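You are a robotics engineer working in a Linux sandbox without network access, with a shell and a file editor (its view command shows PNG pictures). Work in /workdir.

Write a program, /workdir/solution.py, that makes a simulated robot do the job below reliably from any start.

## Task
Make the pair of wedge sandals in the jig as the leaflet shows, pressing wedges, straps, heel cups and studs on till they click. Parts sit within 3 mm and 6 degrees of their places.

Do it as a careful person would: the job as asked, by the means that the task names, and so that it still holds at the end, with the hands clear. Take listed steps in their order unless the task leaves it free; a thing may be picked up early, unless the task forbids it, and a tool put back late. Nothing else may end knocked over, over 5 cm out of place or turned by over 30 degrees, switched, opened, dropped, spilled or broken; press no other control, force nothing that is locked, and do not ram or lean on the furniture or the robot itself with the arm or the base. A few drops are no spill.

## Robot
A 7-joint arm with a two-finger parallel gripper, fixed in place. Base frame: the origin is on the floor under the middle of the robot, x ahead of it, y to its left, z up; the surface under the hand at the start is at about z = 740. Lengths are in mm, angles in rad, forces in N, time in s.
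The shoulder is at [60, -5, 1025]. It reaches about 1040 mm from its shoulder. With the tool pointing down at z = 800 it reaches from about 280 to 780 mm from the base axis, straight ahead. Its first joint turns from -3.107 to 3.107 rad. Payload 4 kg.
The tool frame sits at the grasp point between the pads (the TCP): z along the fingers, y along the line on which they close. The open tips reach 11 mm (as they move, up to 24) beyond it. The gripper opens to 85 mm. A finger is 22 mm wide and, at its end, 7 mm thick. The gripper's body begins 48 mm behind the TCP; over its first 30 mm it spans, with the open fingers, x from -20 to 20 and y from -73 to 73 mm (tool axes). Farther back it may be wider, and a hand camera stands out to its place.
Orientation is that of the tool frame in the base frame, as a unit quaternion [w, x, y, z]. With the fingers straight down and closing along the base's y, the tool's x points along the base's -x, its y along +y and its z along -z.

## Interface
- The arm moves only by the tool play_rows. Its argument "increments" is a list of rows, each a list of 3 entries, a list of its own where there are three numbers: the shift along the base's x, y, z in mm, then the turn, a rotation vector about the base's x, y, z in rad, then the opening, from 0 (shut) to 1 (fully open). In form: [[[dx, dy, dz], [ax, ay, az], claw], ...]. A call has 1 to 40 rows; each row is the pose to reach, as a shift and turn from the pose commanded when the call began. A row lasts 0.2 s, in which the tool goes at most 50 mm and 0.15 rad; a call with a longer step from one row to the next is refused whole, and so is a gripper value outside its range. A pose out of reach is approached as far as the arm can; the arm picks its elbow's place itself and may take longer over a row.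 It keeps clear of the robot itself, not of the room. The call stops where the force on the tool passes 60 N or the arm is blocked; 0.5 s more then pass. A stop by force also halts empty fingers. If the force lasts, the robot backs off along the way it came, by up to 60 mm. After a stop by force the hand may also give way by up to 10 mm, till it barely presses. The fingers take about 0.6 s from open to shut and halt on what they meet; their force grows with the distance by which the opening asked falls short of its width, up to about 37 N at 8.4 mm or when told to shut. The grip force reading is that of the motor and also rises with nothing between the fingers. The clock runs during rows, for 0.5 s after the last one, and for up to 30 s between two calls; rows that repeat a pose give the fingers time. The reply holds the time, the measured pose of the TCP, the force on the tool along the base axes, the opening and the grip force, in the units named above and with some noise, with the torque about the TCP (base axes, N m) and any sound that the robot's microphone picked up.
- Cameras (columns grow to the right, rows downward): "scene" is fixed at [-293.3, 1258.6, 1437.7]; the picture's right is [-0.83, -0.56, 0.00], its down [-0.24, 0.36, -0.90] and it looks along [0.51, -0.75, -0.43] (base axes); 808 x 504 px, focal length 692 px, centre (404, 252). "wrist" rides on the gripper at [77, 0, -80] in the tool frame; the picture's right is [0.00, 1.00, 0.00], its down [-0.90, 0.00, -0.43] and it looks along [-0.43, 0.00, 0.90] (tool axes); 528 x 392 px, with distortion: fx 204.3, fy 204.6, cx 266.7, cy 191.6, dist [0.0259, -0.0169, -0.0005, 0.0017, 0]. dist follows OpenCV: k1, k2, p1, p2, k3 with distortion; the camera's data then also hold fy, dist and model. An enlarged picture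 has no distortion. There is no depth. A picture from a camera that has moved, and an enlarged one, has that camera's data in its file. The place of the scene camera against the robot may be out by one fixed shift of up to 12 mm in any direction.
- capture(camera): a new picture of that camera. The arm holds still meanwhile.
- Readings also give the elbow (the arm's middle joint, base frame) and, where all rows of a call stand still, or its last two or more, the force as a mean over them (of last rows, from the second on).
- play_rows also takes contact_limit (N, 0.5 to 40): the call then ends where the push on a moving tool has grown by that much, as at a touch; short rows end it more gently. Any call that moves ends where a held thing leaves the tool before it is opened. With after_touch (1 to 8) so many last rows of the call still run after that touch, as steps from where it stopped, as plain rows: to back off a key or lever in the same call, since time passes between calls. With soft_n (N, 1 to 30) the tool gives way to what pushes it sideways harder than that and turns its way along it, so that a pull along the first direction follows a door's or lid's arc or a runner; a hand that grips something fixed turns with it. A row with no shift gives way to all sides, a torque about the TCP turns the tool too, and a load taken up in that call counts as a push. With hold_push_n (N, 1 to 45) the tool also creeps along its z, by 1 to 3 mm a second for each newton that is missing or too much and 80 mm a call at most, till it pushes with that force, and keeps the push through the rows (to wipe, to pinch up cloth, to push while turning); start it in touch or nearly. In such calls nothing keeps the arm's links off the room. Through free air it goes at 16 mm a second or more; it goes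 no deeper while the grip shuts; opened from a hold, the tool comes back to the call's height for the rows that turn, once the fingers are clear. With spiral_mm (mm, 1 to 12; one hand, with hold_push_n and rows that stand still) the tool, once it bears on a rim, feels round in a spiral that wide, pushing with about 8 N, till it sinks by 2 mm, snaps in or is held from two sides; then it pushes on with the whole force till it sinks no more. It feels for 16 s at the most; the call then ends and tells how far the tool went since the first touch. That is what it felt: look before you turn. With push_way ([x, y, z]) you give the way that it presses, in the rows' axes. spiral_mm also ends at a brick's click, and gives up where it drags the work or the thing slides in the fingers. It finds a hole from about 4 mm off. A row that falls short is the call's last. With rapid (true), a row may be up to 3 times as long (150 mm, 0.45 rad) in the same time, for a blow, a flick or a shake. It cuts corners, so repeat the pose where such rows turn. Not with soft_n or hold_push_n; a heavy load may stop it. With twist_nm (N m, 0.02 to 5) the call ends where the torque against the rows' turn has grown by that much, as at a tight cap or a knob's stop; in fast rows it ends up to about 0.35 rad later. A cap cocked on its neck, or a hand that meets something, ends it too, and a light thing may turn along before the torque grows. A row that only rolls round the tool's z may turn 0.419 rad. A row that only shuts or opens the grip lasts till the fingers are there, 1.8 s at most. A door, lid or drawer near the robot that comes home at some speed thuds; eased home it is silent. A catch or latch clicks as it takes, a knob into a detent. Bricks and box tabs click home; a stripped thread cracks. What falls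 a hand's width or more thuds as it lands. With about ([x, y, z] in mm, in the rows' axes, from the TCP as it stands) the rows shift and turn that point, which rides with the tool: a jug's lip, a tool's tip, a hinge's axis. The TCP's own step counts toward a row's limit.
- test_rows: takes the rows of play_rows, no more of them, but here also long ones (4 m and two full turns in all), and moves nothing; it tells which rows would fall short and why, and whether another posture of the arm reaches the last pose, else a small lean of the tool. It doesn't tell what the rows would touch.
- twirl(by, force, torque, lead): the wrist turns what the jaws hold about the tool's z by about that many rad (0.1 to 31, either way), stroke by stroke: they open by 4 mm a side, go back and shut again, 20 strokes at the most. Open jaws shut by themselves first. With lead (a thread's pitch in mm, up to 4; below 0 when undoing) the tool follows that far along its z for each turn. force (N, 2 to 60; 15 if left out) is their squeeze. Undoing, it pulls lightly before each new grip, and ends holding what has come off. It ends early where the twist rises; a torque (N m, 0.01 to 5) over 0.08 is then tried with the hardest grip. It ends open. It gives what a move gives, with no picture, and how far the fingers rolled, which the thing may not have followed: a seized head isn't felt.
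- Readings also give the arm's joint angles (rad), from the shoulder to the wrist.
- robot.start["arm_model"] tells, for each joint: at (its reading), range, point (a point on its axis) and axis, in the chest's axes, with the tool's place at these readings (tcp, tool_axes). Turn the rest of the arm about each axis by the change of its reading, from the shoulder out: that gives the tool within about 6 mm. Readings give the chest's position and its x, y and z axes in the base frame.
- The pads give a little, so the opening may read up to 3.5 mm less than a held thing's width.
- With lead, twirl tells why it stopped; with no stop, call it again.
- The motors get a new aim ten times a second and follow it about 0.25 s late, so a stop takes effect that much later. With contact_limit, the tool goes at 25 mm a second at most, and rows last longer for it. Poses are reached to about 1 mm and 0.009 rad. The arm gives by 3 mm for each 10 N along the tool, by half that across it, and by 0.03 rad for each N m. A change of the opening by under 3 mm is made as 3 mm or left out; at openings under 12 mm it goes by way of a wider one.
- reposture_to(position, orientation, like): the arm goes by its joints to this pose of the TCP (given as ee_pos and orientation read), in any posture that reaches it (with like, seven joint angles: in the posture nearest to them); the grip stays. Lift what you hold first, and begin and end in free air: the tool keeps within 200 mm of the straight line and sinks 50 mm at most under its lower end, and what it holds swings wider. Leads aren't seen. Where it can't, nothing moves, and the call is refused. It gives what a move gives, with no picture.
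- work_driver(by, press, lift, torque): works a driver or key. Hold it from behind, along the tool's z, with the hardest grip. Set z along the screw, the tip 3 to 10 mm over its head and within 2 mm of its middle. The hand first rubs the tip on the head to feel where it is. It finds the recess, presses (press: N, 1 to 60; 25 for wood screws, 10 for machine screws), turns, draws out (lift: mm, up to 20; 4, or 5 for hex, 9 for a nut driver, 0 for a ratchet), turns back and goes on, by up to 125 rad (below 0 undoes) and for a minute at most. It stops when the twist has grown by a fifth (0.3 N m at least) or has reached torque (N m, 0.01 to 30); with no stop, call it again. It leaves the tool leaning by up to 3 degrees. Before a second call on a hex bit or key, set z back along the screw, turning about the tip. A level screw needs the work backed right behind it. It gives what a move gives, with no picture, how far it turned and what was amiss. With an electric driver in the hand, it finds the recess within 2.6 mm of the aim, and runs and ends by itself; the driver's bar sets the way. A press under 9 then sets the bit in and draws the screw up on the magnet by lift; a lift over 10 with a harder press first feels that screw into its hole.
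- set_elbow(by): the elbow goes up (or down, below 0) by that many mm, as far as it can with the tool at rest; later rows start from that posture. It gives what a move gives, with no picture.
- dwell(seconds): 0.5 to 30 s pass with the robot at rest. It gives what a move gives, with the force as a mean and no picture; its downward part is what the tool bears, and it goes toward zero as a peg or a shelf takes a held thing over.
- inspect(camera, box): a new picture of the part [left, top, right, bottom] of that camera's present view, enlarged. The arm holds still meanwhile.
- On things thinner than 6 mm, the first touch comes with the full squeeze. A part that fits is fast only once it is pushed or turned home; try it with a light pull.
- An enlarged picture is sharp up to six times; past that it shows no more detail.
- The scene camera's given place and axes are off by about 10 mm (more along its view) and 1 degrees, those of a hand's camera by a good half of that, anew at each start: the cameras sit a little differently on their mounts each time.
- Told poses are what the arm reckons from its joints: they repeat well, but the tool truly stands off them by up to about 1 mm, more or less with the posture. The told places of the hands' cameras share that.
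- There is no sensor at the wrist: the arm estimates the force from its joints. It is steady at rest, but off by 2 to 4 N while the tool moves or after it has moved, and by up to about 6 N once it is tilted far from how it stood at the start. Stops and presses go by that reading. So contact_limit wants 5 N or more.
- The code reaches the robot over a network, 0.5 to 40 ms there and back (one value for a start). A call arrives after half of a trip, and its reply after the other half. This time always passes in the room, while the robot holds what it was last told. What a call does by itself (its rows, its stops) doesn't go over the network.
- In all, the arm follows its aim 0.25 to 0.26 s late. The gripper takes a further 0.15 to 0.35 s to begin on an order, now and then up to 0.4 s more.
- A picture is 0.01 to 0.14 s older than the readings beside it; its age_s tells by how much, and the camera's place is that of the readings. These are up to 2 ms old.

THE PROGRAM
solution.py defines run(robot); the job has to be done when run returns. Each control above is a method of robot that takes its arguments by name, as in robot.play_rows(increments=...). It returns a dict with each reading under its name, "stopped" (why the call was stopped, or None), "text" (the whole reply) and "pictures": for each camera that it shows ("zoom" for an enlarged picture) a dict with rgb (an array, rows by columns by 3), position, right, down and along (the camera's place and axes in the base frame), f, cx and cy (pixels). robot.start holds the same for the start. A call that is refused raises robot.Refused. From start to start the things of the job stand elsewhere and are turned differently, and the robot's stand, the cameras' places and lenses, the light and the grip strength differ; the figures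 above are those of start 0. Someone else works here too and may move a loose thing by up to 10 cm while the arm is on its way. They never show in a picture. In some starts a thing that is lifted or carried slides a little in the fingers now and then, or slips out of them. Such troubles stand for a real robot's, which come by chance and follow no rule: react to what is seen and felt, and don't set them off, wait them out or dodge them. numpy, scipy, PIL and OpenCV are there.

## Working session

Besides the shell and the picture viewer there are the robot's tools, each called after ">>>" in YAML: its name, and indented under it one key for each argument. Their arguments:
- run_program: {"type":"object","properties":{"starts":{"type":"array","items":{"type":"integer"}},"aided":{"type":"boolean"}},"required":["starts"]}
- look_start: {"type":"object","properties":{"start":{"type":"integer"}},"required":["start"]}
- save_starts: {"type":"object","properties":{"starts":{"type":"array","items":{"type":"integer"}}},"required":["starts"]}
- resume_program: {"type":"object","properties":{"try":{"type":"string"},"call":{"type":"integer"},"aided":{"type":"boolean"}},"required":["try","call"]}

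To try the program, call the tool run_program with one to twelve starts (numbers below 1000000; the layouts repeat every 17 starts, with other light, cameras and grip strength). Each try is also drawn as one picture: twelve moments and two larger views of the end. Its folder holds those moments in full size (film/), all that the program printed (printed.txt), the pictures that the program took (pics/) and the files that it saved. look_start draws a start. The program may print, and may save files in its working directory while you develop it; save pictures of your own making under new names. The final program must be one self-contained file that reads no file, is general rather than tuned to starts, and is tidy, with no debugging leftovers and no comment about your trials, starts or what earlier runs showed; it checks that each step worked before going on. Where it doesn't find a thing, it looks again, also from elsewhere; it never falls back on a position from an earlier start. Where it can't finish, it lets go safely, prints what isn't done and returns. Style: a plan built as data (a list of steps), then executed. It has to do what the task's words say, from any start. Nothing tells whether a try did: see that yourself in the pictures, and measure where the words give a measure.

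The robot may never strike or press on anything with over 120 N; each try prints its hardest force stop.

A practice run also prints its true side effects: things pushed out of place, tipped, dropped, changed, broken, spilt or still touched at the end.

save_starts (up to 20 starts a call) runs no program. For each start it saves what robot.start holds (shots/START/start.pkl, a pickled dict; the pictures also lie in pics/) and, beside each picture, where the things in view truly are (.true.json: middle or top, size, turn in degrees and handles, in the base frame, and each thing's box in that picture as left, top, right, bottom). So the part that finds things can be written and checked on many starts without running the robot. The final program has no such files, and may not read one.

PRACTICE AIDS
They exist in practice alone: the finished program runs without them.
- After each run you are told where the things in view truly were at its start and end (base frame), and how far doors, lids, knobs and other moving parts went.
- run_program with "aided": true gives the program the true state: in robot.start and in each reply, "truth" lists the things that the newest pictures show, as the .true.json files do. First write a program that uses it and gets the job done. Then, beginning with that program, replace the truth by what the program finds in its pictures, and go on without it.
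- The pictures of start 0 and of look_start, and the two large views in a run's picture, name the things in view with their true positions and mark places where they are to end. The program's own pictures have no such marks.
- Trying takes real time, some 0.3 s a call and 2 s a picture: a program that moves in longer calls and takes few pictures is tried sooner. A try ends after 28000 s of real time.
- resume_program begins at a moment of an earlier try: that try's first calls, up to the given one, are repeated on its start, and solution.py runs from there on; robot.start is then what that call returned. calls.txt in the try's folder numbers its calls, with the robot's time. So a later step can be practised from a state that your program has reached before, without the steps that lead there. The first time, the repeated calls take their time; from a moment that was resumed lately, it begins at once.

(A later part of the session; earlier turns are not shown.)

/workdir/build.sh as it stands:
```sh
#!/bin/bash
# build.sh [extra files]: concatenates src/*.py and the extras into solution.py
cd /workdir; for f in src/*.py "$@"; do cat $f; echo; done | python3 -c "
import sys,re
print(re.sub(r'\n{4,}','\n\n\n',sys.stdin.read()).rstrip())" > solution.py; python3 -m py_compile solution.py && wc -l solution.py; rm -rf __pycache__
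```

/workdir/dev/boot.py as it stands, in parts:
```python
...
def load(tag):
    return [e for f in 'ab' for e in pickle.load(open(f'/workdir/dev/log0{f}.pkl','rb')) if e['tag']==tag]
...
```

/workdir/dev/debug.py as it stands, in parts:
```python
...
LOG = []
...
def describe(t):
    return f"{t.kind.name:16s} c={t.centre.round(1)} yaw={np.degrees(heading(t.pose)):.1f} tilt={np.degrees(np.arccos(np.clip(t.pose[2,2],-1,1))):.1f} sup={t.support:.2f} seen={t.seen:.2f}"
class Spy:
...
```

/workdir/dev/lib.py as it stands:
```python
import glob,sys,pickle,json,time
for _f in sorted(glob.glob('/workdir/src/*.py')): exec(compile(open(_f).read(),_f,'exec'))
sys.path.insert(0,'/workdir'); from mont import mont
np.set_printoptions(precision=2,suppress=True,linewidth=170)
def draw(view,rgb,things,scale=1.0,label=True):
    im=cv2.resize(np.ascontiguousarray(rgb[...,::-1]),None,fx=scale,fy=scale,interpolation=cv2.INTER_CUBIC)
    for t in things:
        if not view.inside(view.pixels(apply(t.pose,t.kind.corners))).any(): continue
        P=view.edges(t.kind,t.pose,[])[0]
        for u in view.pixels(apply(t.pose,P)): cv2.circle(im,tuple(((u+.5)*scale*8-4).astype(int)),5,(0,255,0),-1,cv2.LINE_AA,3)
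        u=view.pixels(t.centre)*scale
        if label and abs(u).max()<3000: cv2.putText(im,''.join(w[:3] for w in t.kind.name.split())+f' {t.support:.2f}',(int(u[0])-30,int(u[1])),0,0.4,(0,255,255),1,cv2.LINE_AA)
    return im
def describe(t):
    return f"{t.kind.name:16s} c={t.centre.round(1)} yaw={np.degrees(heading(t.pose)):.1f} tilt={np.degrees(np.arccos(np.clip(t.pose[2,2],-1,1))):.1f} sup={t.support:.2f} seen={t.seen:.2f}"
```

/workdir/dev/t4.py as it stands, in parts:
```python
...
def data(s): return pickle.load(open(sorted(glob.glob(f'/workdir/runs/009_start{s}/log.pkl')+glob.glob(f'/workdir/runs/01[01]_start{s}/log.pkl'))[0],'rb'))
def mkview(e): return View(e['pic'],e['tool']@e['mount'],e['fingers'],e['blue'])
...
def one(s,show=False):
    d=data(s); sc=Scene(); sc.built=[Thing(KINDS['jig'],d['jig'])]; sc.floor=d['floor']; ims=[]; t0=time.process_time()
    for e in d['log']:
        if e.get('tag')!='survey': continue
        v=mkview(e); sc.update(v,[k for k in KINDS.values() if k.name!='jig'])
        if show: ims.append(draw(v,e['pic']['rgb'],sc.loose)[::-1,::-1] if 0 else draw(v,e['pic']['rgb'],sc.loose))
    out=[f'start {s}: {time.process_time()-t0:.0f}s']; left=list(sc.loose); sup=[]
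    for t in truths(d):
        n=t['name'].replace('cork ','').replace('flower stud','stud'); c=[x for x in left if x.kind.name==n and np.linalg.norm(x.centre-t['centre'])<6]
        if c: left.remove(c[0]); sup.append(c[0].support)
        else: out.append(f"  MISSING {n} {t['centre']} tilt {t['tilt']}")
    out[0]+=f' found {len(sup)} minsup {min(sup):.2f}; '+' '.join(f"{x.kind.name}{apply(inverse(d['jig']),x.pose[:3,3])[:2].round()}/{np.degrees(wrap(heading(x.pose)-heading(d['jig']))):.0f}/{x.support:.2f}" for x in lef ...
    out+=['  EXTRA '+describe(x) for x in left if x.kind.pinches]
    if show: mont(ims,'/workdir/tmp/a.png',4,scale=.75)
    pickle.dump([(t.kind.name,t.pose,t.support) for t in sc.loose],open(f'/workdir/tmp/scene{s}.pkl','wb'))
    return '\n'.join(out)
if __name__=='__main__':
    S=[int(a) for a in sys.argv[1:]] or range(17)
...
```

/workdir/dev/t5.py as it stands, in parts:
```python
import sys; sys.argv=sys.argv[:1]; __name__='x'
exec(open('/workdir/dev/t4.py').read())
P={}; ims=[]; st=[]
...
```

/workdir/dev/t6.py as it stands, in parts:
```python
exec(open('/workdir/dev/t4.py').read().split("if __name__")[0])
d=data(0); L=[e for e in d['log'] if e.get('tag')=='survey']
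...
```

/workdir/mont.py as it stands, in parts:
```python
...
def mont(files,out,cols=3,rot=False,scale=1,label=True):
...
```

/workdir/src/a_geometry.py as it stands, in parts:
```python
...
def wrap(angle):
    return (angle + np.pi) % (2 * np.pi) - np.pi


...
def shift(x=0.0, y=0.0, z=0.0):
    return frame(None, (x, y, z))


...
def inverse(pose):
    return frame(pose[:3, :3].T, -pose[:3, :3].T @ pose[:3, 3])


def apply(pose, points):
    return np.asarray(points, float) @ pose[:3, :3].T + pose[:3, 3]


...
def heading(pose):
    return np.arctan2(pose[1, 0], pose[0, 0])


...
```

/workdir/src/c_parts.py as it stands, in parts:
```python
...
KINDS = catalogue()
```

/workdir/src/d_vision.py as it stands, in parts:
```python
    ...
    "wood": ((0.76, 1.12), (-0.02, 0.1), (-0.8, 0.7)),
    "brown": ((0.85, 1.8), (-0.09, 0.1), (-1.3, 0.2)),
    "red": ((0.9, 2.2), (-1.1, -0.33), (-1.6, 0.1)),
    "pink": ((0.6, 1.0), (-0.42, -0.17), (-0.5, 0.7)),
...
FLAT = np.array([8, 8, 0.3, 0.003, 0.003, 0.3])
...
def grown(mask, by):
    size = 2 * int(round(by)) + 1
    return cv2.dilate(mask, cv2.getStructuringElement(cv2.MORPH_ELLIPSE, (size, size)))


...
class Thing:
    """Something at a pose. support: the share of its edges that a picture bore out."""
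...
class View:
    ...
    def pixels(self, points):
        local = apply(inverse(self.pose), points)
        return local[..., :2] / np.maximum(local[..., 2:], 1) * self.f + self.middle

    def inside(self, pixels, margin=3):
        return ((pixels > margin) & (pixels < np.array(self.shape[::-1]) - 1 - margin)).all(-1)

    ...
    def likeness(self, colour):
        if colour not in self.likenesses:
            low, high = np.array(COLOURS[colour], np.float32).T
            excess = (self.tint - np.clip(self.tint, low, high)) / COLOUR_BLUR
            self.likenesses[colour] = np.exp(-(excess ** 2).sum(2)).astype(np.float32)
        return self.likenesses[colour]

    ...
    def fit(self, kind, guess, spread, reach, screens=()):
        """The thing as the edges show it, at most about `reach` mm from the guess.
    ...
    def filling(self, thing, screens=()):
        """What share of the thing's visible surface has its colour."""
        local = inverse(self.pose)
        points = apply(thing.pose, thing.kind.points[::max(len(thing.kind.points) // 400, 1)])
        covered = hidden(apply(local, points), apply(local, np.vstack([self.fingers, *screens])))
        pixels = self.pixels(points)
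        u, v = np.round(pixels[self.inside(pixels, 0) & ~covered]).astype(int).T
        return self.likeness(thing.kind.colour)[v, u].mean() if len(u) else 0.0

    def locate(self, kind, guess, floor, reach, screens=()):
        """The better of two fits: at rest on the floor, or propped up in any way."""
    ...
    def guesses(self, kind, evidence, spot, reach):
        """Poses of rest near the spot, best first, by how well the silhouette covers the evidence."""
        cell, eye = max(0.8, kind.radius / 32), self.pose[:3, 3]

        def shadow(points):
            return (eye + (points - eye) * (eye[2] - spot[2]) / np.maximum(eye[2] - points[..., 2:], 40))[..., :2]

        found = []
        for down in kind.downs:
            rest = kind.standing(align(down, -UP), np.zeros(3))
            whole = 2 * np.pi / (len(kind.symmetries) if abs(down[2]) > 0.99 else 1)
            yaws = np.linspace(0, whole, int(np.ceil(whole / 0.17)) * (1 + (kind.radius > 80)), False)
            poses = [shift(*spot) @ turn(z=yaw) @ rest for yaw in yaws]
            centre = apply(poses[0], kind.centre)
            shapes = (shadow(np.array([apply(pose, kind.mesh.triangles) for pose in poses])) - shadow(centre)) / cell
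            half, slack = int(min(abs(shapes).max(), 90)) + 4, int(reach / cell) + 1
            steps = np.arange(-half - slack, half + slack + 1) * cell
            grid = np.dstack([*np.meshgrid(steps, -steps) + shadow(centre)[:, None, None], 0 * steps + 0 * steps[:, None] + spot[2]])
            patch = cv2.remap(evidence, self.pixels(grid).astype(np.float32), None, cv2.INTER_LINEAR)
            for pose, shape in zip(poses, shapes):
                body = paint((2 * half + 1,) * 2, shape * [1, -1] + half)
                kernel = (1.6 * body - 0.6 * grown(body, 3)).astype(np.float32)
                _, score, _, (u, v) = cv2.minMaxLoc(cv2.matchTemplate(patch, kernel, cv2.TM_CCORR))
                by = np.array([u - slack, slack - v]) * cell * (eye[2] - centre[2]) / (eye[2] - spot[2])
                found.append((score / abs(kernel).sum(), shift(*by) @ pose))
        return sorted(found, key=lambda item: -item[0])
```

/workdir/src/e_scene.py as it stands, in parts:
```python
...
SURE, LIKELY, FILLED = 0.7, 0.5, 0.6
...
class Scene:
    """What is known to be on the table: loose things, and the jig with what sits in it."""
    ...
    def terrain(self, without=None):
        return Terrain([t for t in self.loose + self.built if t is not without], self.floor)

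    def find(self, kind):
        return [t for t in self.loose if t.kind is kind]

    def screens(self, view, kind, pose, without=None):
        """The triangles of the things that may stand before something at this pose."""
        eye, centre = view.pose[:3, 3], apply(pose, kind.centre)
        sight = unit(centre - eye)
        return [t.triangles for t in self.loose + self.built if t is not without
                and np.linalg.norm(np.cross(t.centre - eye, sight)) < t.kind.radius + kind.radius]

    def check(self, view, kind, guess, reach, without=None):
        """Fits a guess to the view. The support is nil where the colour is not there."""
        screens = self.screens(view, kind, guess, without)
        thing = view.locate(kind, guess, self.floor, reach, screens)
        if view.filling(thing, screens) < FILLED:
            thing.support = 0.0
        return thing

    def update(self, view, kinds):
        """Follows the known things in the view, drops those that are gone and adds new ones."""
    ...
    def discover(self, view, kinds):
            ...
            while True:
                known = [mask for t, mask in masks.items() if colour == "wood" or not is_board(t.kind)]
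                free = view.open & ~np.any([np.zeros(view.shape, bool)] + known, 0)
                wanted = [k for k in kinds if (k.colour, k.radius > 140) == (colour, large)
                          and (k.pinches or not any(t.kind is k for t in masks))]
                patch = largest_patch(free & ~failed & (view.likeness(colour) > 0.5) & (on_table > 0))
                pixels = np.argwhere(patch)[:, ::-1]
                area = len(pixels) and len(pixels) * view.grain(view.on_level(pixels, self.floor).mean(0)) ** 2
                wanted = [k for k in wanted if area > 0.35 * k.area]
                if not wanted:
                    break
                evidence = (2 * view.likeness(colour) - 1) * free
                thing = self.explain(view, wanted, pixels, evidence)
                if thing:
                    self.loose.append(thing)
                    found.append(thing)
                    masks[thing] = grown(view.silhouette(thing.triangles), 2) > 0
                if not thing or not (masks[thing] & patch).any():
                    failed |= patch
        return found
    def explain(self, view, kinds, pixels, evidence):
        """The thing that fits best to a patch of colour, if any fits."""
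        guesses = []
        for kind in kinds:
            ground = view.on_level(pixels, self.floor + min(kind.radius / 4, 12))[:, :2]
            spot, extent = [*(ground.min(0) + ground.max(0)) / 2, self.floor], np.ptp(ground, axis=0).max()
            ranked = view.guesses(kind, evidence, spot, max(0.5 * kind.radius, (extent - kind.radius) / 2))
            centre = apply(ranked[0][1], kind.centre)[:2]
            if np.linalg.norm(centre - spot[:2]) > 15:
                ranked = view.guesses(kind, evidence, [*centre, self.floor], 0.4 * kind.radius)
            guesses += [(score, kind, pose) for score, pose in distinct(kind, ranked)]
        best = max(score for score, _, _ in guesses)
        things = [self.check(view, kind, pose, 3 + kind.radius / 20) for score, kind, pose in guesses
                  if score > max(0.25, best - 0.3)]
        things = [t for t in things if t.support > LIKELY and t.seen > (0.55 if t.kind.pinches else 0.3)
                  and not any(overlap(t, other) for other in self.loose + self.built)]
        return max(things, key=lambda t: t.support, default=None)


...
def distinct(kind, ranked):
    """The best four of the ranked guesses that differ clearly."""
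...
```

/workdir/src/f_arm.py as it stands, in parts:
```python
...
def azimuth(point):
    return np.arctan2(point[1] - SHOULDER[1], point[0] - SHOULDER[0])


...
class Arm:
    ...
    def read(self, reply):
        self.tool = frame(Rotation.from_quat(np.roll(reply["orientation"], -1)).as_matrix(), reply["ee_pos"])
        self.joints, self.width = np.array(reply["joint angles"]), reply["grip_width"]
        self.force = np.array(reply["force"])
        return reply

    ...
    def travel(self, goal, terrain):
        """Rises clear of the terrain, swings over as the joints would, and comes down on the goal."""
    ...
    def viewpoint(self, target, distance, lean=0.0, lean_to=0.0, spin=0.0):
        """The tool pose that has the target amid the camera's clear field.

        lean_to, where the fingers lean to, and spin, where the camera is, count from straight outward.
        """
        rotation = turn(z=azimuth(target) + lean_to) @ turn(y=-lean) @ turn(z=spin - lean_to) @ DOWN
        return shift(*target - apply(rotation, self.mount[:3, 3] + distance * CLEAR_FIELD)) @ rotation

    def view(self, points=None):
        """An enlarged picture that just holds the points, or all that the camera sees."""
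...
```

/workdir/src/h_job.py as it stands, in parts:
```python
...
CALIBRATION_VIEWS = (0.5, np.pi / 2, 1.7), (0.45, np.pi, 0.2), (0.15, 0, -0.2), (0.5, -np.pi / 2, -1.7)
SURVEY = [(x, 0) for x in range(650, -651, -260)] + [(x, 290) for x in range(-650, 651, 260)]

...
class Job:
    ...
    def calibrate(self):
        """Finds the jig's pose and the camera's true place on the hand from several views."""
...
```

```bash
cd /workdir; python3 - <<'E'
p='src/d_vision.py'; s=open(p).read()
s=s.replace('"brown": ((0.85, 1.8), (-0.09, 0.1), (-1.3, 0.2)),','"brown": ((1.0, 1.8), (-0.09, 0.1), (-1.3, 0.25)),')
s=s.replace("return self.likeness(thing.kind.colour)[v, u].mean() if len(u) else 0.0","return grown(self.likeness(thing.kind.colour), 1)[v, u].mean() if len(u) else 0.0")
s=s.replace("""                kernel = (1.6 * body - 0.6 * grown(body, 3)).astype(np.float32)
""","""                ring = grown(body, 3) - body
                kernel = (0.65 * body / body.sum() - 0.35 * ring / ring.sum()).astype(np.float32)
""").replace("found.append((score / abs(kernel).sum(), shift(*by) @ pose))","found.append((score, shift(*by) @ pose))")
open(p,'w').write(s)
p='src/e_scene.py'; s=open(p).read()
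old=s[s.index("        best = max(score for score, _, _ in guesses)"):s.index("        things = [t for t in things if t.support > LIKELY")]
s=s.replace(old,"""        best = max(score for score, _, _ in guesses)
        rough = [view.fit(kind, pose, FLAT, 3 + kind.radius / 15, self.screens(view, kind, pose))
                 for score, kind, pose in guesses if score > max(0.33, best - 0.25)]
        rough = sorted((t for t in rough if t.support > 0.15), key=lambda t: -t.support)[:3]
        things = [self.check(view, t.kind, t.pose, 3 + t.kind.radius / 25) for t in rough]
""")
open(p,'w').write(s)
p='dev/t4.py'; s=open(p).read()
s=s.replace("    out+=['  EXTRA '+describe(x) for x in left if x.kind.pinches]\n","""    for k in KINDS.values():
        f=sc.find(k)
        if k.pinches and len(f)!=k.count: out+=[f'  COUNT {k.name} {len(f)}']+['     '+describe(x) for x in f if x in left]
""")
open(p,'w').write(s)
E
time python3 dev/t4.py
```

```text
start 0: 18s found 15 minsup 0.66; right rack[315. 160.]/3/0.79 left rack[-306.  166.]/0/0.74 box[460. 446.]/-180/0.51
  MISSING right toe strap [629.0, -414.0, 755.0] tilt 87
  COUNT right toe strap 0
start 1: 23s found 16 minsup 0.57; right rack[304. 167.]/-0/0.76 left rack[-306.  167.]/0/0.73 box[461. 445.]/180/0.51
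  COUNT narrow strap 4
     narrow strap     c=[800.4 201.9 771.9] yaw=88.3 tilt=3.2 sup=0.67 seen=0.89
     narrow strap     c=[797.9 118.2 771.3] yaw=88.3 tilt=3.2 sup=0.56 seen=1.00
     narrow strap     c=[ 725.5 -350.4  749.9] yaw=-139.1 tilt=90.0 sup=0.87 seen=1.00
  COUNT stud 3
     stud             c=[462.5 -37.7 747.3] yaw=2.0 tilt=0.0 sup=0.81 seen=1.00
     stud             c=[851.7 264.9 748.1] yaw=10.1 tilt=17.9 sup=0.72 seen=1.00
start 2: 18s found 16 minsup 0.64; right rack[306. 167.]/-0/0.79 left rack[-304.  167.]/0/0.71
  COUNT stud 3
     stud             c=[779.9 242.8 747.1] yaw=8.5 tilt=0.0 sup=0.60 seen=1.00
     stud             c=[ 744.7 -205.8  747.1] yaw=1.6 tilt=0.0 sup=0.85 seen=1.00
start 3: 20s found 16 minsup 0.63; right rack[306. 158.]/0/0.74 left rack[-305.  167.]/-0/0.73
  COUNT stud 3
     stud             c=[885.  395.6 746.1] yaw=0.9 tilt=0.0 sup=0.65 seen=1.00
     stud             c=[ 678.1 -242.2  746.1] yaw=1.5 tilt=0.0 sup=0.73 seen=1.00
start 4: 21s found 16 minsup 0.53; right rack[306. 166.]/0/0.80 left rack[-306.  158.]/1/0.76
  COUNT narrow strap 4
     narrow strap     c=[ 585.7 -478.6  748.8] yaw=-55.2 tilt=90.0 sup=0.84 seen=0.91
     narrow strap     c=[ 804.7 -533.8  773.6] yaw=89.6 tilt=17.4 sup=0.55 seen=1.00
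     narrow strap     c=[ 804.7 -469.2  773.5] yaw=89.9 tilt=17.7 sup=0.51 seen=1.00
  COUNT instep strap 1
start 5: 20s found 16 minsup 0.55; right rack[305. 166.]/-0/0.78 left rack[-304.  167.]/-0/0.78
  COUNT stud 3
     stud             c=[577.7 709.4 745.6] yaw=3.0 tilt=0.0 sup=0.60 seen=1.00
     stud             c=[506.  581.  745.6] yaw=9.2 tilt=0.0 sup=0.80 seen=1.00
start 6: 23s found 16 minsup 0.56; right rack[305. 167.]/0/0.76 left rack[-305.  166.]/0/0.74
start 7: 24s found 16 minsup 0.63; right rack[309. 160.]/-1/0.77 left rack[-305.  167.]/0/0.79
  COUNT narrow strap 4
     narrow strap     c=[ 391.7 -406.4  748.9] yaw=-17.8 tilt=90.0 sup=0.89 seen=1.00
     narrow strap     c=[815.3 238.3 769.2] yaw=91.7 tilt=6.3 sup=0.60 seen=1.00
     narrow strap     c=[818.2 144.  770.7] yaw=91.5 tilt=7.9 sup=0.56 seen=1.00
  COUNT stud 3
     stud             c=[868.4 298.3 746.2] yaw=2.3 tilt=17.0 sup=0.75 seen=1.00
     stud             c=[734.5  16.6 746.3] yaw=7.1 tilt=0.0 sup=0.88 seen=1.00
start 8: 23s found 15 minsup 0.63; right rack[306. 167.]/-0/0.77 left rack[-305.  166.]/-0/0.77
  MISSING left toe strap [672.0, 410.0, 753.0] tilt 96
  COUNT narrow strap 3
     narrow strap     c=[818.3 219.3 772.3] yaw=67.3 tilt=10.1 sup=0.56 seen=0.56
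     narrow strap     c=[ 733.1 -162.   749. ] yaw=-86.9 tilt=90.0 sup=0.87 seen=1.00
  COUNT stud 3
     stud             c=[857.6 257.1 747.2] yaw=1.8 tilt=21.1 sup=0.79 seen=1.00
     stud             c=[ 791.7 -158.2  746.4] yaw=1.0 tilt=0.0 sup=0.79 seen=1.00
start 9: 24s found 15 minsup 0.61; right rack[304. 168.]/-0/0.74 left rack[-335.  153.]/1/0.69 box[461. 445.]/180/0.51
  MISSING large flower [640.0, -13.0, 743.0] tilt 0
  COUNT narrow strap 3
     narrow strap     c=[653.2 -16.8 752.5] yaw=-105.5 tilt=80.3 sup=0.85 seen=0.73
     narrow strap     c=[ 810.1 -235.8  769.7] yaw=89.7 tilt=5.7 sup=0.54 seen=1.00
  COUNT large flower 1
start 10: 23s found 13 minsup 0.63; right rack[315. 169.]/3/0.70 left rack[-321.  155.]/-1/0.71 box[461. 444.]/-180/0.52
  MISSING left toe strap [513.0, 579.0, 755.0] tilt 113
  MISSING instep strap [585.0, 362.0, 755.0] tilt 90
  MISSING right toe strap [571.0, -115.0, 760.0] tilt 100
  COUNT stud 3
     stud             c=[826.9 286.8 746.6] yaw=9.1 tilt=17.4 sup=0.76 seen=1.00
     stud             c=[ 783.8 -169.9  746. ] yaw=0.5 tilt=0.0 sup=0.67 seen=1.00
  COUNT right toe strap 0
start 11: 25s found 15 minsup 0.67; right rack[305. 169.]/0/0.75 left rack[-307.  166.]/0/0.72 box[461. 447.]/-180/0.51
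  MISSING right toe strap [512.0, -510.0, 751.0] tilt 91
  MISSING narrow strap [619.0, -356.0, 754.0] tilt 90
  COUNT stud 3
     stud             c=[881.9 241.8 745.4] yaw=1.0 tilt=15.1 sup=0.79 seen=1.00
     stud             c=[756.9 220.4 745.5] yaw=0.8 tilt=0.0 sup=0.80 seen=1.00
  COUNT right toe strap 0
start 12: 26s found 16 minsup 0.53; right rack[305. 166.]/0/0.74 left rack[-304.  166.]/0/0.69
  MISSING instep strap [601.0, 387.0, 755.0] tilt 90
  COUNT stud 1
start 13: 26s found 14 minsup 0.67; right rack[307. 165.]/-0/0.77 left rack[-304.  167.]/-0/0.75
  MISSING left toe strap [152.0, 709.0, 756.0] tilt 85
  MISSING right toe strap [651.0, 238.0, 761.0] tilt 82
  COUNT narrow strap 3
     narrow strap     c=[783.1 213.  748.1] yaw=170.8 tilt=90.0 sup=0.86 seen=1.00
     narrow strap     c=[543.8 617.3 772. ] yaw=134.1 tilt=6.7 sup=0.62 seen=0.74
  COUNT stud 3
     stud             c=[565.1 679.5 745.5] yaw=0.5 tilt=0.0 sup=0.54 seen=1.00
     stud             c=[722.3 377.5 745.5] yaw=8.3 tilt=0.0 sup=0.85 seen=1.00
  COUNT right toe strap 0
start 14: 22s found 17 minsup 0.58; right rack[304. 168.]/-0/0.71 left rack[-306.  166.]/0/0.73 box[461. 445.]/180/0.53
  COUNT stud 3
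     stud             c=[820.3 245.6 746.5] yaw=9.1 tilt=16.1 sup=0.81 seen=1.00
     stud             c=[705.6 253.3 746. ] yaw=2.6 tilt=6.6 sup=0.52 seen=1.00
start 15: 25s found 18 minsup 0.58; right rack[306. 167.]/-0/0.70 left rack[-310.  161.]/2/0.67 box[462. 444.]/180/0.54
start 16: 22s found 16 minsup 0.65; right rack[305. 166.]/-0/0.77 left rack[-304.  167.]/-0/0.76
  COUNT narrow strap 3
     narrow strap     c=[799.3 322.6 773. ] yaw=158.7 tilt=11.1 sup=0.56 seen=0.76
     narrow strap     c=[685.9 -11.7 749.3] yaw=100.0 tilt=90.0 sup=0.93 seen=1.00
real	3m28.063s
user	6m23.528s
sys	0m0.801s
```

```bash
cd /workdir; cat > dev/t6.py <<'E'
exec(open('/workdir/dev/t4.py').read().split("if __name__")[0])
# crops of a place in all survey views: t6.py start x y [kind]
ims=[]
for spec in sys.argv[1:]:
  s,x,y,name=spec.split(','); s=int(s); P=np.array([float(x),float(y),752]); d=data(s); L=[e for e in d['log'] if e.get('tag')=='survey']
  for e in L:
    v=mkview(e); u=v.pixels(P)
    if not v.inside(u,15): continue
    k=KINDS[name]
    M=np.array([[3,0,165-3*u[0]],[0,3,165-3*u[1]]])
    a=cv2.warpAffine(e['pic']['rgb'][...,::-1],M,(330,330),flags=cv2.INTER_CUBIC); b=cv2.warpAffine((v.likeness(k.colour)*255).astype(np.uint8),M,(330,330))
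    cv2.putText(a,str(s),(3,14),0,.5,(0,255,255)); ims+=[a,cv2.cvtColor(b,cv2.COLOR_GRAY2BGR)]
    g=v.guesses(k,(2*v.likeness(k.colour)-1)*v.open,[*P[:2],d['floor']],25)
    for sc_,p in distinct(k,g)[:2]:
        t=v.fit(k,p,FLAT,6); t2=v.locate(k,t.pose,d['floor'],5); print(s,'%.2f %.2f'%(sc_,t.support),describe(t2),'fill %.2f'%v.filling(t2))
mont(ims,'/workdir/tmp/a.png',8,scale=.6)
E
python3 dev/t6.py "0,629,-414,right toe strap" "10,571,-115,right toe strap" "11,512,-510,right toe strap" "13,651,238,right toe strap" "9,640,-13,large flower"
```

```text
0 0.49 0.55 right toe strap  c=[ 629.5 -416.2  753.8] yaw=75.3 tilt=87.3 sup=0.79 seen=0.77 fill 0.81
0 0.48 0.65 right toe strap  c=[ 629.4 -415.   754.5] yaw=77.9 tilt=86.8 sup=0.89 seen=0.77 fill 0.80
0 0.42 0.66 right toe strap  c=[ 628.4 -415.4  751. ] yaw=77.0 tilt=90.0 sup=0.68 seen=1.00 fill 0.69
0 0.32 0.56 right toe strap  c=[ 628.5 -410.8  751. ] yaw=87.5 tilt=90.0 sup=0.59 seen=1.00 fill 0.70
0 0.26 0.66 right toe strap  c=[ 629.7 -413.4  754.2] yaw=78.3 tilt=87.4 sup=0.73 seen=1.00 fill 0.59
0 0.19 0.43 right toe strap  c=[ 628.5 -412.2  757.3] yaw=81.3 tilt=95.5 sup=0.68 seen=1.00 fill 0.76
10 0.45 0.36 right toe strap  c=[ 571.7 -100.4  751.6] yaw=105.8 tilt=98.9 sup=0.56 seen=0.71 fill 0.79
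10 0.45 0.36 right toe strap  c=[ 570.7 -113.4  758.4] yaw=82.7 tilt=100.5 sup=0.82 seen=0.72 fill 0.88
10 0.60 0.46 right toe strap  c=[ 572.7 -115.   757.6] yaw=81.2 tilt=100.8 sup=0.89 seen=0.92 fill 0.92
10 0.51 0.40 right toe strap  c=[ 573.3 -116.   756.2] yaw=79.8 tilt=101.1 sup=0.87 seen=0.92 fill 0.91
10 0.15 0.51 right toe strap  c=[ 566.9 -119.6  750.5] yaw=80.0 tilt=90.0 sup=0.51 seen=1.00 fill 0.56
10 0.10 0.45 right toe strap  c=[ 563.5 -111.8  750.5] yaw=100.9 tilt=90.0 sup=0.44 seen=1.00 fill 0.60
10 0.19 0.34 right toe strap  c=[ 568.6 -112.7  756.1] yaw=80.7 tilt=92.2 sup=0.53 seen=1.00 fill 0.65
10 0.14 0.36 right toe strap  c=[ 565.9 -101.5  750.5] yaw=100.0 tilt=90.0 sup=0.34 seen=1.00 fill 0.64
11 0.36 0.69 right toe strap  c=[ 513.9 -513.1  750.5] yaw=-88.6 tilt=90.7 sup=0.73 seen=1.00 fill 0.67
11 0.28 0.54 right toe strap  c=[ 513.9 -509.3  750. ] yaw=-97.0 tilt=90.0 sup=0.66 seen=1.00 fill 0.67
11 0.29 0.77 right toe strap  c=[ 510.8 -508.   750. ] yaw=-93.7 tilt=90.0 sup=0.77 seen=1.00 fill 0.68
11 0.24 0.63 right toe strap  c=[ 510.9 -510.6  750. ] yaw=-88.1 tilt=90.0 sup=0.66 seen=1.00 fill 0.67
13 0.22 0.50 right toe strap  c=[659.  242.7 750. ] yaw=12.4 tilt=90.0 sup=0.64 seen=0.66 fill 0.80
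13 0.19 0.45 right toe strap  c=[643.4 242.2 750. ] yaw=-15.6 tilt=90.0 sup=0.47 seen=0.80 fill 0.60
13 0.24 0.54 right toe strap  c=[652.3 238.4 759.9] yaw=14.1 tilt=82.5 sup=0.89 seen=1.00 fill 0.77
13 0.22 0.44 right toe strap  c=[641.6 231.9 754.4] yaw=-11.2 tilt=82.1 sup=0.49 seen=1.00 fill 0.67
13 0.22 0.51 right toe strap  c=[651.  237.6 758. ] yaw=13.5 tilt=84.1 sup=0.83 seen=1.00 fill 0.65
13 0.15 0.40 right toe strap  c=[650.7 240.8 750. ] yaw=20.1 tilt=90.0 sup=0.50 seen=1.00 fill 0.63
9 0.40 0.33 large flower     c=[639.9 -12.4 743.7] yaw=13.8 tilt=0.0 sup=0.32 seen=1.00 fill 0.67
9 0.40 0.15 large flower     c=[643.3 -19.  743.7] yaw=45.7 tilt=0.0 sup=0.17 seen=1.00 fill 0.66
9 0.62 0.34 large flower     c=[640.1 -13.4 743.7] yaw=12.9 tilt=0.0 sup=0.34 seen=1.00 fill 0.85
9 0.59 0.15 large flower     c=[642.7 -17.6 743.7] yaw=29.8 tilt=0.0 sup=0.21 seen=1.00 fill 0.81
9 0.58 0.36 large flower     c=[640.8 -13.6 743.7] yaw=12.6 tilt=0.0 sup=0.34 seen=1.00 fill 0.81
9 0.58 0.19 large flower     c=[648.8 -12.6 743.7] yaw=38.2 tilt=0.0 sup=0.19 seen=1.00 fill 0.77
```

View /workdir/tmp/a.png

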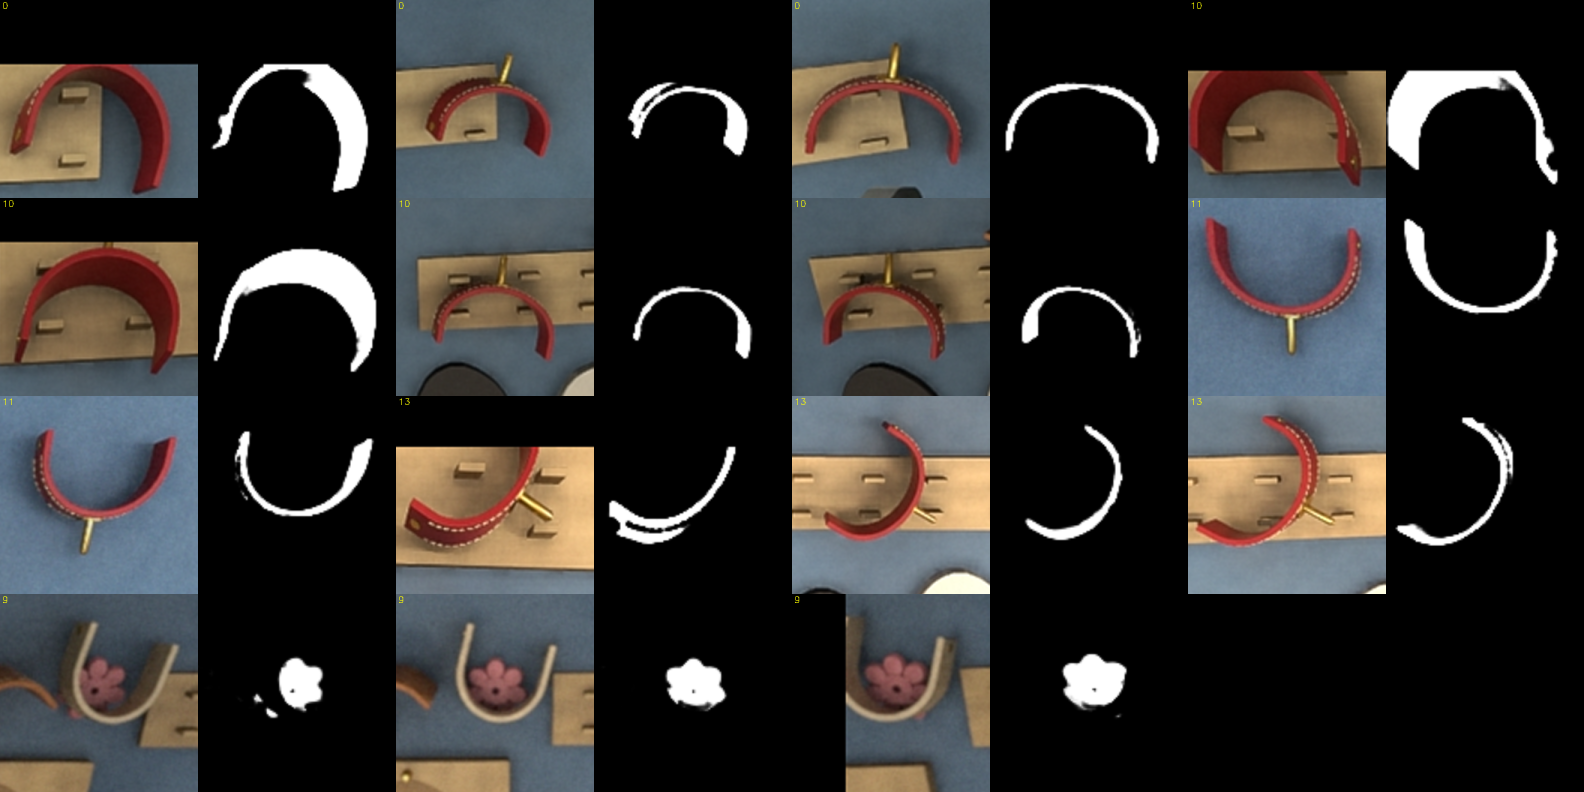

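```bash
cd /workdir; python3 - <<'E'
p='src/d_vision.py'; s=open(p).read()
s=s.replace('"red": ((0.9, 2.2), (-1.1, -0.33), (-1.6, 0.1)),','"red": ((0.75, 2.2), (-1.1, -0.27), (-1.6, 0.1)),')
open(p,'w').write(s)
p='src/e_scene.py'; s=open(p).read()
s=s.replace("max(0.33, best - 0.25)","max(0.2, best - 0.25)").replace("evidence = (2 * view.likeness(colour) - 1) * free","evidence = (2 * grown(view.likeness(colour), 1) - 1) * free").replace("area > 0.35 * k.area","area > 0.3 * k.area")
open(p,'w').write(s)
p='src/h_job.py'; s=open(p).read()
s=s.replace("SURVEY = [(x, 0) for x in range(650, -651, -260)] + [(x, 290) for x in range(-650, 651, 260)]","SURVEY = [(x, 0) for x in range(520, -521, -260)] + [(x, 290) for x in range(-520, 521, 260)]")
open(p,'w').write(s)
E
cat > dev/run_over.py <<'E'
def run(robot):
    job = Job(Spy(robot)); a = job.arm
    try:
        job.calibrate()
        target = apply(job.jig.pose, [100, 400, 0]); spin = wrap(heading(job.jig.pose) + np.pi / 2 - azimuth(target))
        a.travel(a.viewpoint(target, 620, 0.7, spin, spin), job.scene.terrain()); a.view(); LOG[-1]['tag'] = 'over'
    finally:
        pickle.dump(dict(log=LOG, jig=job.jig and job.jig.pose, floor=job.scene.floor, mount=a.mount), open('log.pkl', 'wb'))
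E
./build.sh dev/debug.py dev/run_over.py; (python3 dev/t4.py 0 10 11 13 12 4 > tmp/t4.txt &)
```

```text
1113 solution.py
```

>>> run_program:
  starts: [0,5,13]

```text
start 0: the program ran to its end; ended at 30 s after 11 calls; force stops 0; side effects: none; picture: runs/012_start0/film.png
truly, at the start (base frame, mm): left outsole middle [442.0, 235.0, 752.0], turned -87.0 degrees; left midsole middle [435.0, 347.0, 744.0], turned -90.0 degrees; large flower middle [543.0, 509.0, 743.0], turned 34.0 degrees; small flower middle [720.0, 226.0, 743.0], turned -126.0 degrees; right outsole middle [436.0, -130.0, 752.0], turned 104.0 degrees; right midsole middle [450.0, -259.0, 744.0], turned -90.0 degrees; large flower middle [713.0, -3.0, 743.0], turned -88.0 degrees; small flower middle [708.0, 84.0, 743.0], turned 117.0 degrees; left cork wedge middle [404.0, 539.0, 758.0], turned -3.0 degrees; left toe strap middle [735.0, 395.0, 751.0], turned 86.0 degrees; narrow strap middle [833.0, 304.0, 749.0], turned 48.0 degrees; instep strap middle [643.0, 205.0, 754.0], turned 47.0 degrees; heel cup middle [612.0, 141.0, 761.0], turned -38.0 degrees; flower stud middle [691.0, 305.0, 746.0], turned -173.0 degrees; right cork wedge middle [457.0, -438.0, 758.0], turned -151.0 degrees; right toe strap middle [629.0, -414.0, 755.0], turned 78.0 degrees
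truly, at the end (base frame, mm): left outsole middle [442.0, 235.0, 752.0], turned -87.0 degrees; left midsole middle [435.0, 347.0, 744.0], turned -90.0 degrees; large flower middle [543.0, 509.0, 743.0], turned 34.0 degrees; small flower middle [720.0, 226.0, 743.0], turned -126.0 degrees; right outsole middle [436.0, -130.0, 752.0], turned 104.0 degrees; right midsole middle [450.0, -259.0, 744.0], turned -90.0 degrees; large flower middle [713.0, -3.0, 743.0], turned -88.0 degrees; small flower middle [708.0, 84.0, 743.0], turned 117.0 degrees; left cork wedge middle [404.0, 539.0, 758.0], turned -3.0 degrees; left toe strap middle [735.0, 395.0, 751.0], turned 86.0 degrees; narrow strap middle [833.0, 304.0, 749.0], turned 48.0 degrees; instep strap middle [643.0, 205.0, 754.0], turned 47.0 degrees; heel cup middle [612.0, 141.0, 761.0], turned -38.0 degrees; flower stud middle [691.0, 305.0, 746.0], turned -173.0 degrees; right cork wedge middle [457.0, -438.0, 758.0], turned -151.0 degrees; right toe strap middle [629.0, -414.0, 755.0], turned 78.0 degrees

start 5: the program ran to its end; ended at 27 s after 11 calls; force stops 0; side effects: none; picture: runs/012_start5/film.png
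truly, at the start (base frame, mm): left outsole middle [245.0, 442.0, 752.0], turned -41.0 degrees; left midsole middle [160.0, 525.0, 744.0], turned -50.0 degrees; large flower middle [443.0, 533.0, 743.0], turned -45.0 degrees; small flower middle [438.0, 617.0, 743.0], turned -74.0 degrees; right outsole middle [532.0, 174.0, 752.0], turned -41.0 degrees; right midsole middle [607.0, 100.0, 744.0], turned -45.0 degrees; large flower middle [606.0, 388.0, 743.0], turned -59.0 degrees; small flower middle [561.0, 525.0, 743.0], turned -40.0 degrees; left cork wedge middle [95.0, 612.0, 758.0], turned -45.0 degrees; left toe strap middle [177.0, 842.0, 751.0], turned -30.0 degrees; narrow strap middle [-7.0, 660.0, 749.0], turned 95.0 degrees; instep strap middle [312.0, 792.0, 750.0], turned -27.0 degrees; heel cup middle [494.0, 483.0, 761.0], turned -45.0 degrees; flower stud middle [611.0, 540.0, 746.0], turned -31.0 degrees; right cork wedge middle [722.0, -16.0, 758.0], turned 174.0 degrees; right toe strap middle [764.0, 323.0, 751.0], turned -152.0 degrees
truly, at the end (base frame, mm): left outsole middle [245.0, 442.0, 752.0], turned -41.0 degrees; left midsole middle [160.0, 525.0, 744.0], turned -50.0 degrees; large flower middle [443.0, 533.0, 743.0], turned -45.0 degrees; small flower middle [438.0, 617.0, 743.0], turned -74.0 degrees; right outsole middle [532.0, 174.0, 752.0], turned -41.0 degrees; right midsole middle [607.0, 100.0, 744.0], turned -45.0 degrees; large flower middle [606.0, 388.0, 743.0], turned -59.0 degrees; small flower middle [561.0, 525.0, 743.0], turned -40.0 degrees; left cork wedge middle [95.0, 612.0, 758.0], turned -45.0 degrees; left toe strap middle [177.0, 842.0, 751.0], turned -30.0 degrees; narrow strap middle [-7.0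, 660.0, 749.0], turned 95.0 degrees; instep strap middle [312.0, 792.0, 750.0], turned -27.0 degrees; heel cup middle [494.0, 483.0, 761.0], turned -45.0 degrees; flower stud middle [611.0, 540.0, 746.0], turned -31.0 degrees; right cork wedge middle [722.0, -16.0, 758.0], turned 174.0 degrees; right toe strap middle [764.0, 323.0, 751.0], turned -152.0 degrees

start 13: the program ran to its end; ended at 29 s after 11 calls; force stops 0; side effects: none; picture: runs/012_start13/film.png
truly, at the start (base frame, mm): left outsole middle [221.0, 432.0, 752.0], turned -43.0 degrees; left midsole middle [132.0, 514.0, 744.0], turned -45.0 degrees; large flower middle [353.0, 782.0, 743.0], turned 11.0 degrees; small flower middle [343.0, 687.0, 743.0], turned 6.0 degrees; right outsole middle [489.0, 123.0, 752.0], turned -46.0 degrees; right midsole middle [572.0, 65.0, 744.0], turned -45.0 degrees; large flower middle [578.0, 346.0, 743.0], turned -42.0 degrees; small flower middle [671.0, 357.0, 743.0], turned -96.0 degrees; left cork wedge middle [22.0, 586.0, 758.0], turned 141.0 degrees; left toe strap middle [152.0, 709.0, 756.0], turned -62.0 degrees; narrow strap middle [423.0, 587.0, 749.0], turned -178.0 degrees; instep strap middle [258.0, 644.0, 755.0], turned 87.0 degrees; heel cup middle [465.0, 476.0, 761.0], turned -77.0 degrees; flower stud middle [538.0, 275.0, 746.0], turned -134.0 degrees; right cork wedge middle [695.0, -59.0, 758.0], turned -91.0 degrees; right toe strap middle [651.0, 238.0, 761.0], turned 15.0 degrees
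truly, at the end (base frame, mm): left outsole middle [221.0, 432.0, 752.0], turned -43.0 degrees; left midsole middle [132.0, 514.0, 744.0], turned -45.0 degrees; large flower middle [353.0, 782.0, 743.0], turned 11.0 degrees; small flower middle [343.0, 687.0, 743.0], turned 6.0 degrees; right outsole middle [489.0, 123.0, 752.0], turned -46.0 degrees; right midsole middle [572.0, 65.0, 744.0], turned -45.0 degrees; large flower middle [578.0, 346.0, 743.0], turned -42.0 degrees; small flower middle [671.0, 357.0, 743.0], turned -96.0 degrees; left cork wedge middle [22.0, 586.0, 758.0], turned 141.0 degrees; left toe strap middle [152.0, 709.0, 756.0], turned -62.0 degrees; narrow strap middle [423.0, 587.0, 749.0], turned -178.0 degrees; instep strap middle [258.0, 644.0, 755.0], turned 87.0 degrees; heel cup middle [465.0, 476.0, 761.0], turned -77.0 degrees; flower stud middle [538.0, 275.0, 746.0], turned -134.0 degrees; right cork wedge middle [695.0, -59.0, 758.0], turned -91.0 degrees; right toe strap middle [651.0, 238.0, 761.0], turned 15.0 degrees
```

```bash
cd /workdir; cat tmp/t4.txt; cat > dev/t7.py <<'E'
exec(open('/workdir/dev/t4.py').read().split("if __name__")[0])
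ims=[]
for s in (0,5,13):
    d=pickle.load(open(f'/workdir/runs/012_start{s}/log.pkl','rb')); e=d['log'][-1]; v=mkview(e)
    sc=Scene(); sc.built=[Thing(KINDS['jig'],d['jig'])]; sc.floor=d['floor']
    sc.update(v,[KINDS['leaflet'],KINDS['box']]); print(s,e['q'])
    for t in sc.loose: print(describe(t),apply(inverse(d['jig']),t.pose[:3,3]))
    ims.append(draw(v,e['pic']['rgb'],sc.loose))
mont(ims,'/workdir/tmp/a.png',3)
E
python3 dev/t7.py
```

```text
start 0: 22s found 16 minsup 0.66; right rack[315. 160.]/3/0.79 left rack[-306.  166.]/0/0.74 box[ -4. 443.]/174/0.58
  COUNT narrow strap 3
     narrow strap     c=[631.3   4.5 749.2] yaw=-53.8 tilt=90.0 sup=0.87 seen=1.00
     narrow strap     c=[847.1 211.6 772.8] yaw=153.9 tilt=12.0 sup=0.71 seen=0.69
start 10: 26s found 14 minsup 0.63; right rack[315. 169.]/3/0.71 left rack[-321.  155.]/-1/0.71 box[  6. 452.]/180/0.53
  MISSING instep strap [585.0, 362.0, 755.0] tilt 90
  MISSING right toe strap [571.0, -115.0, 760.0] tilt 100
  COUNT stud 3
     stud             c=[826.7 286.8 746.4] yaw=1.4 tilt=19.1 sup=0.76 seen=1.00
     stud             c=[ 783.8 -169.9  746. ] yaw=0.5 tilt=0.0 sup=0.67 seen=1.00
start 11: 31s found 16 minsup 0.67; right rack[305. 169.]/0/0.74 left rack[-307.  166.]/0/0.72
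  MISSING narrow strap [619.0, -356.0, 754.0] tilt 90
  COUNT narrow strap 3
     narrow strap     c=[ 620.8 -354.8  748.2] yaw=-171.2 tilt=90.0 sup=0.85 seen=0.64
     narrow strap     c=[ 806.2 -535.2  771.5] yaw=89.1 tilt=18.2 sup=0.54 seen=1.00
  COUNT stud 3
     stud             c=[881.9 241.8 745.4] yaw=1.0 tilt=15.1 sup=0.79 seen=1.00
     stud             c=[756.9 220.4 745.5] yaw=0.8 tilt=0.0 sup=0.80 seen=1.00
start 13: 28s found 15 minsup 0.68; right rack[307. 165.]/-0/0.79 left rack[-304.  167.]/-0/0.76 box[-40. 454.]/179/0.52
  MISSING left toe strap [152.0, 709.0, 756.0] tilt 85
  COUNT narrow strap 5
     narrow strap     c=[461.1 265.6 772.5] yaw=50.9 tilt=18.5 sup=0.56 seen=0.89
     narrow strap     c=[783.1 213.  748.1] yaw=170.8 tilt=90.0 sup=0.86 seen=1.00
     narrow strap     c=[770.7  94.8 770.6] yaw=135.3 tilt=10.2 sup=0.56 seen=0.85
     narrow strap     c=[795.9 114.  769.6] yaw=135.2 tilt=2.0 sup=0.64 seen=0.96
start 12: 30s found 16 minsup 0.53; right rack[305. 166.]/0/0.74 left rack[-304.  166.]/0/0.69
  MISSING instep strap [601.0, 387.0, 755.0] tilt 90
  COUNT stud 1
start 4: 28s found 16 minsup 0.52; right rack[306. 166.]/0/0.80 left rack[-306.  158.]/1/0.76 box[-22. 434.]/-179/0.58
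  COUNT narrow strap 4
     narrow strap     c=[ 585.7 -478.6  748.8] yaw=-55.2 tilt=90.0 sup=0.84 seen=0.91
     narrow strap     c=[ 804.6 -533.1  773.9] yaw=89.9 tilt=17.4 sup=0.55 seen=1.00
     narrow strap     c=[ 804.6 -468.3  773.7] yaw=89.9 tilt=17.7 sup=0.52 seen=1.00
0 [ 0.5  -0.15  0.57  1.79  0.03  0.78  0.08]
leaflet          c=[885.4   8.4 869.1] yaw=-95.8 tilt=0.0 sup=0.70 seen=1.00 [ 33.65 349.37 -11.44]
5 [-0.19  0.16 -0.8   1.61 -0.04  0.74  0.24]
leaflet          c=[685.1 624.3 868. ] yaw=-42.2 tilt=0.0 sup=0.53 seen=1.00 [ -0.92 339.35 -10.95]
box              c=[1033.9  314.1  794.1] yaw=135.1 tilt=0.1 sup=0.67 seen=1.00 [461.63 443.04  -9.88]
13 [-0.57 -0.02 -0.95  1.75 -0.39  0.78  0.59]
```

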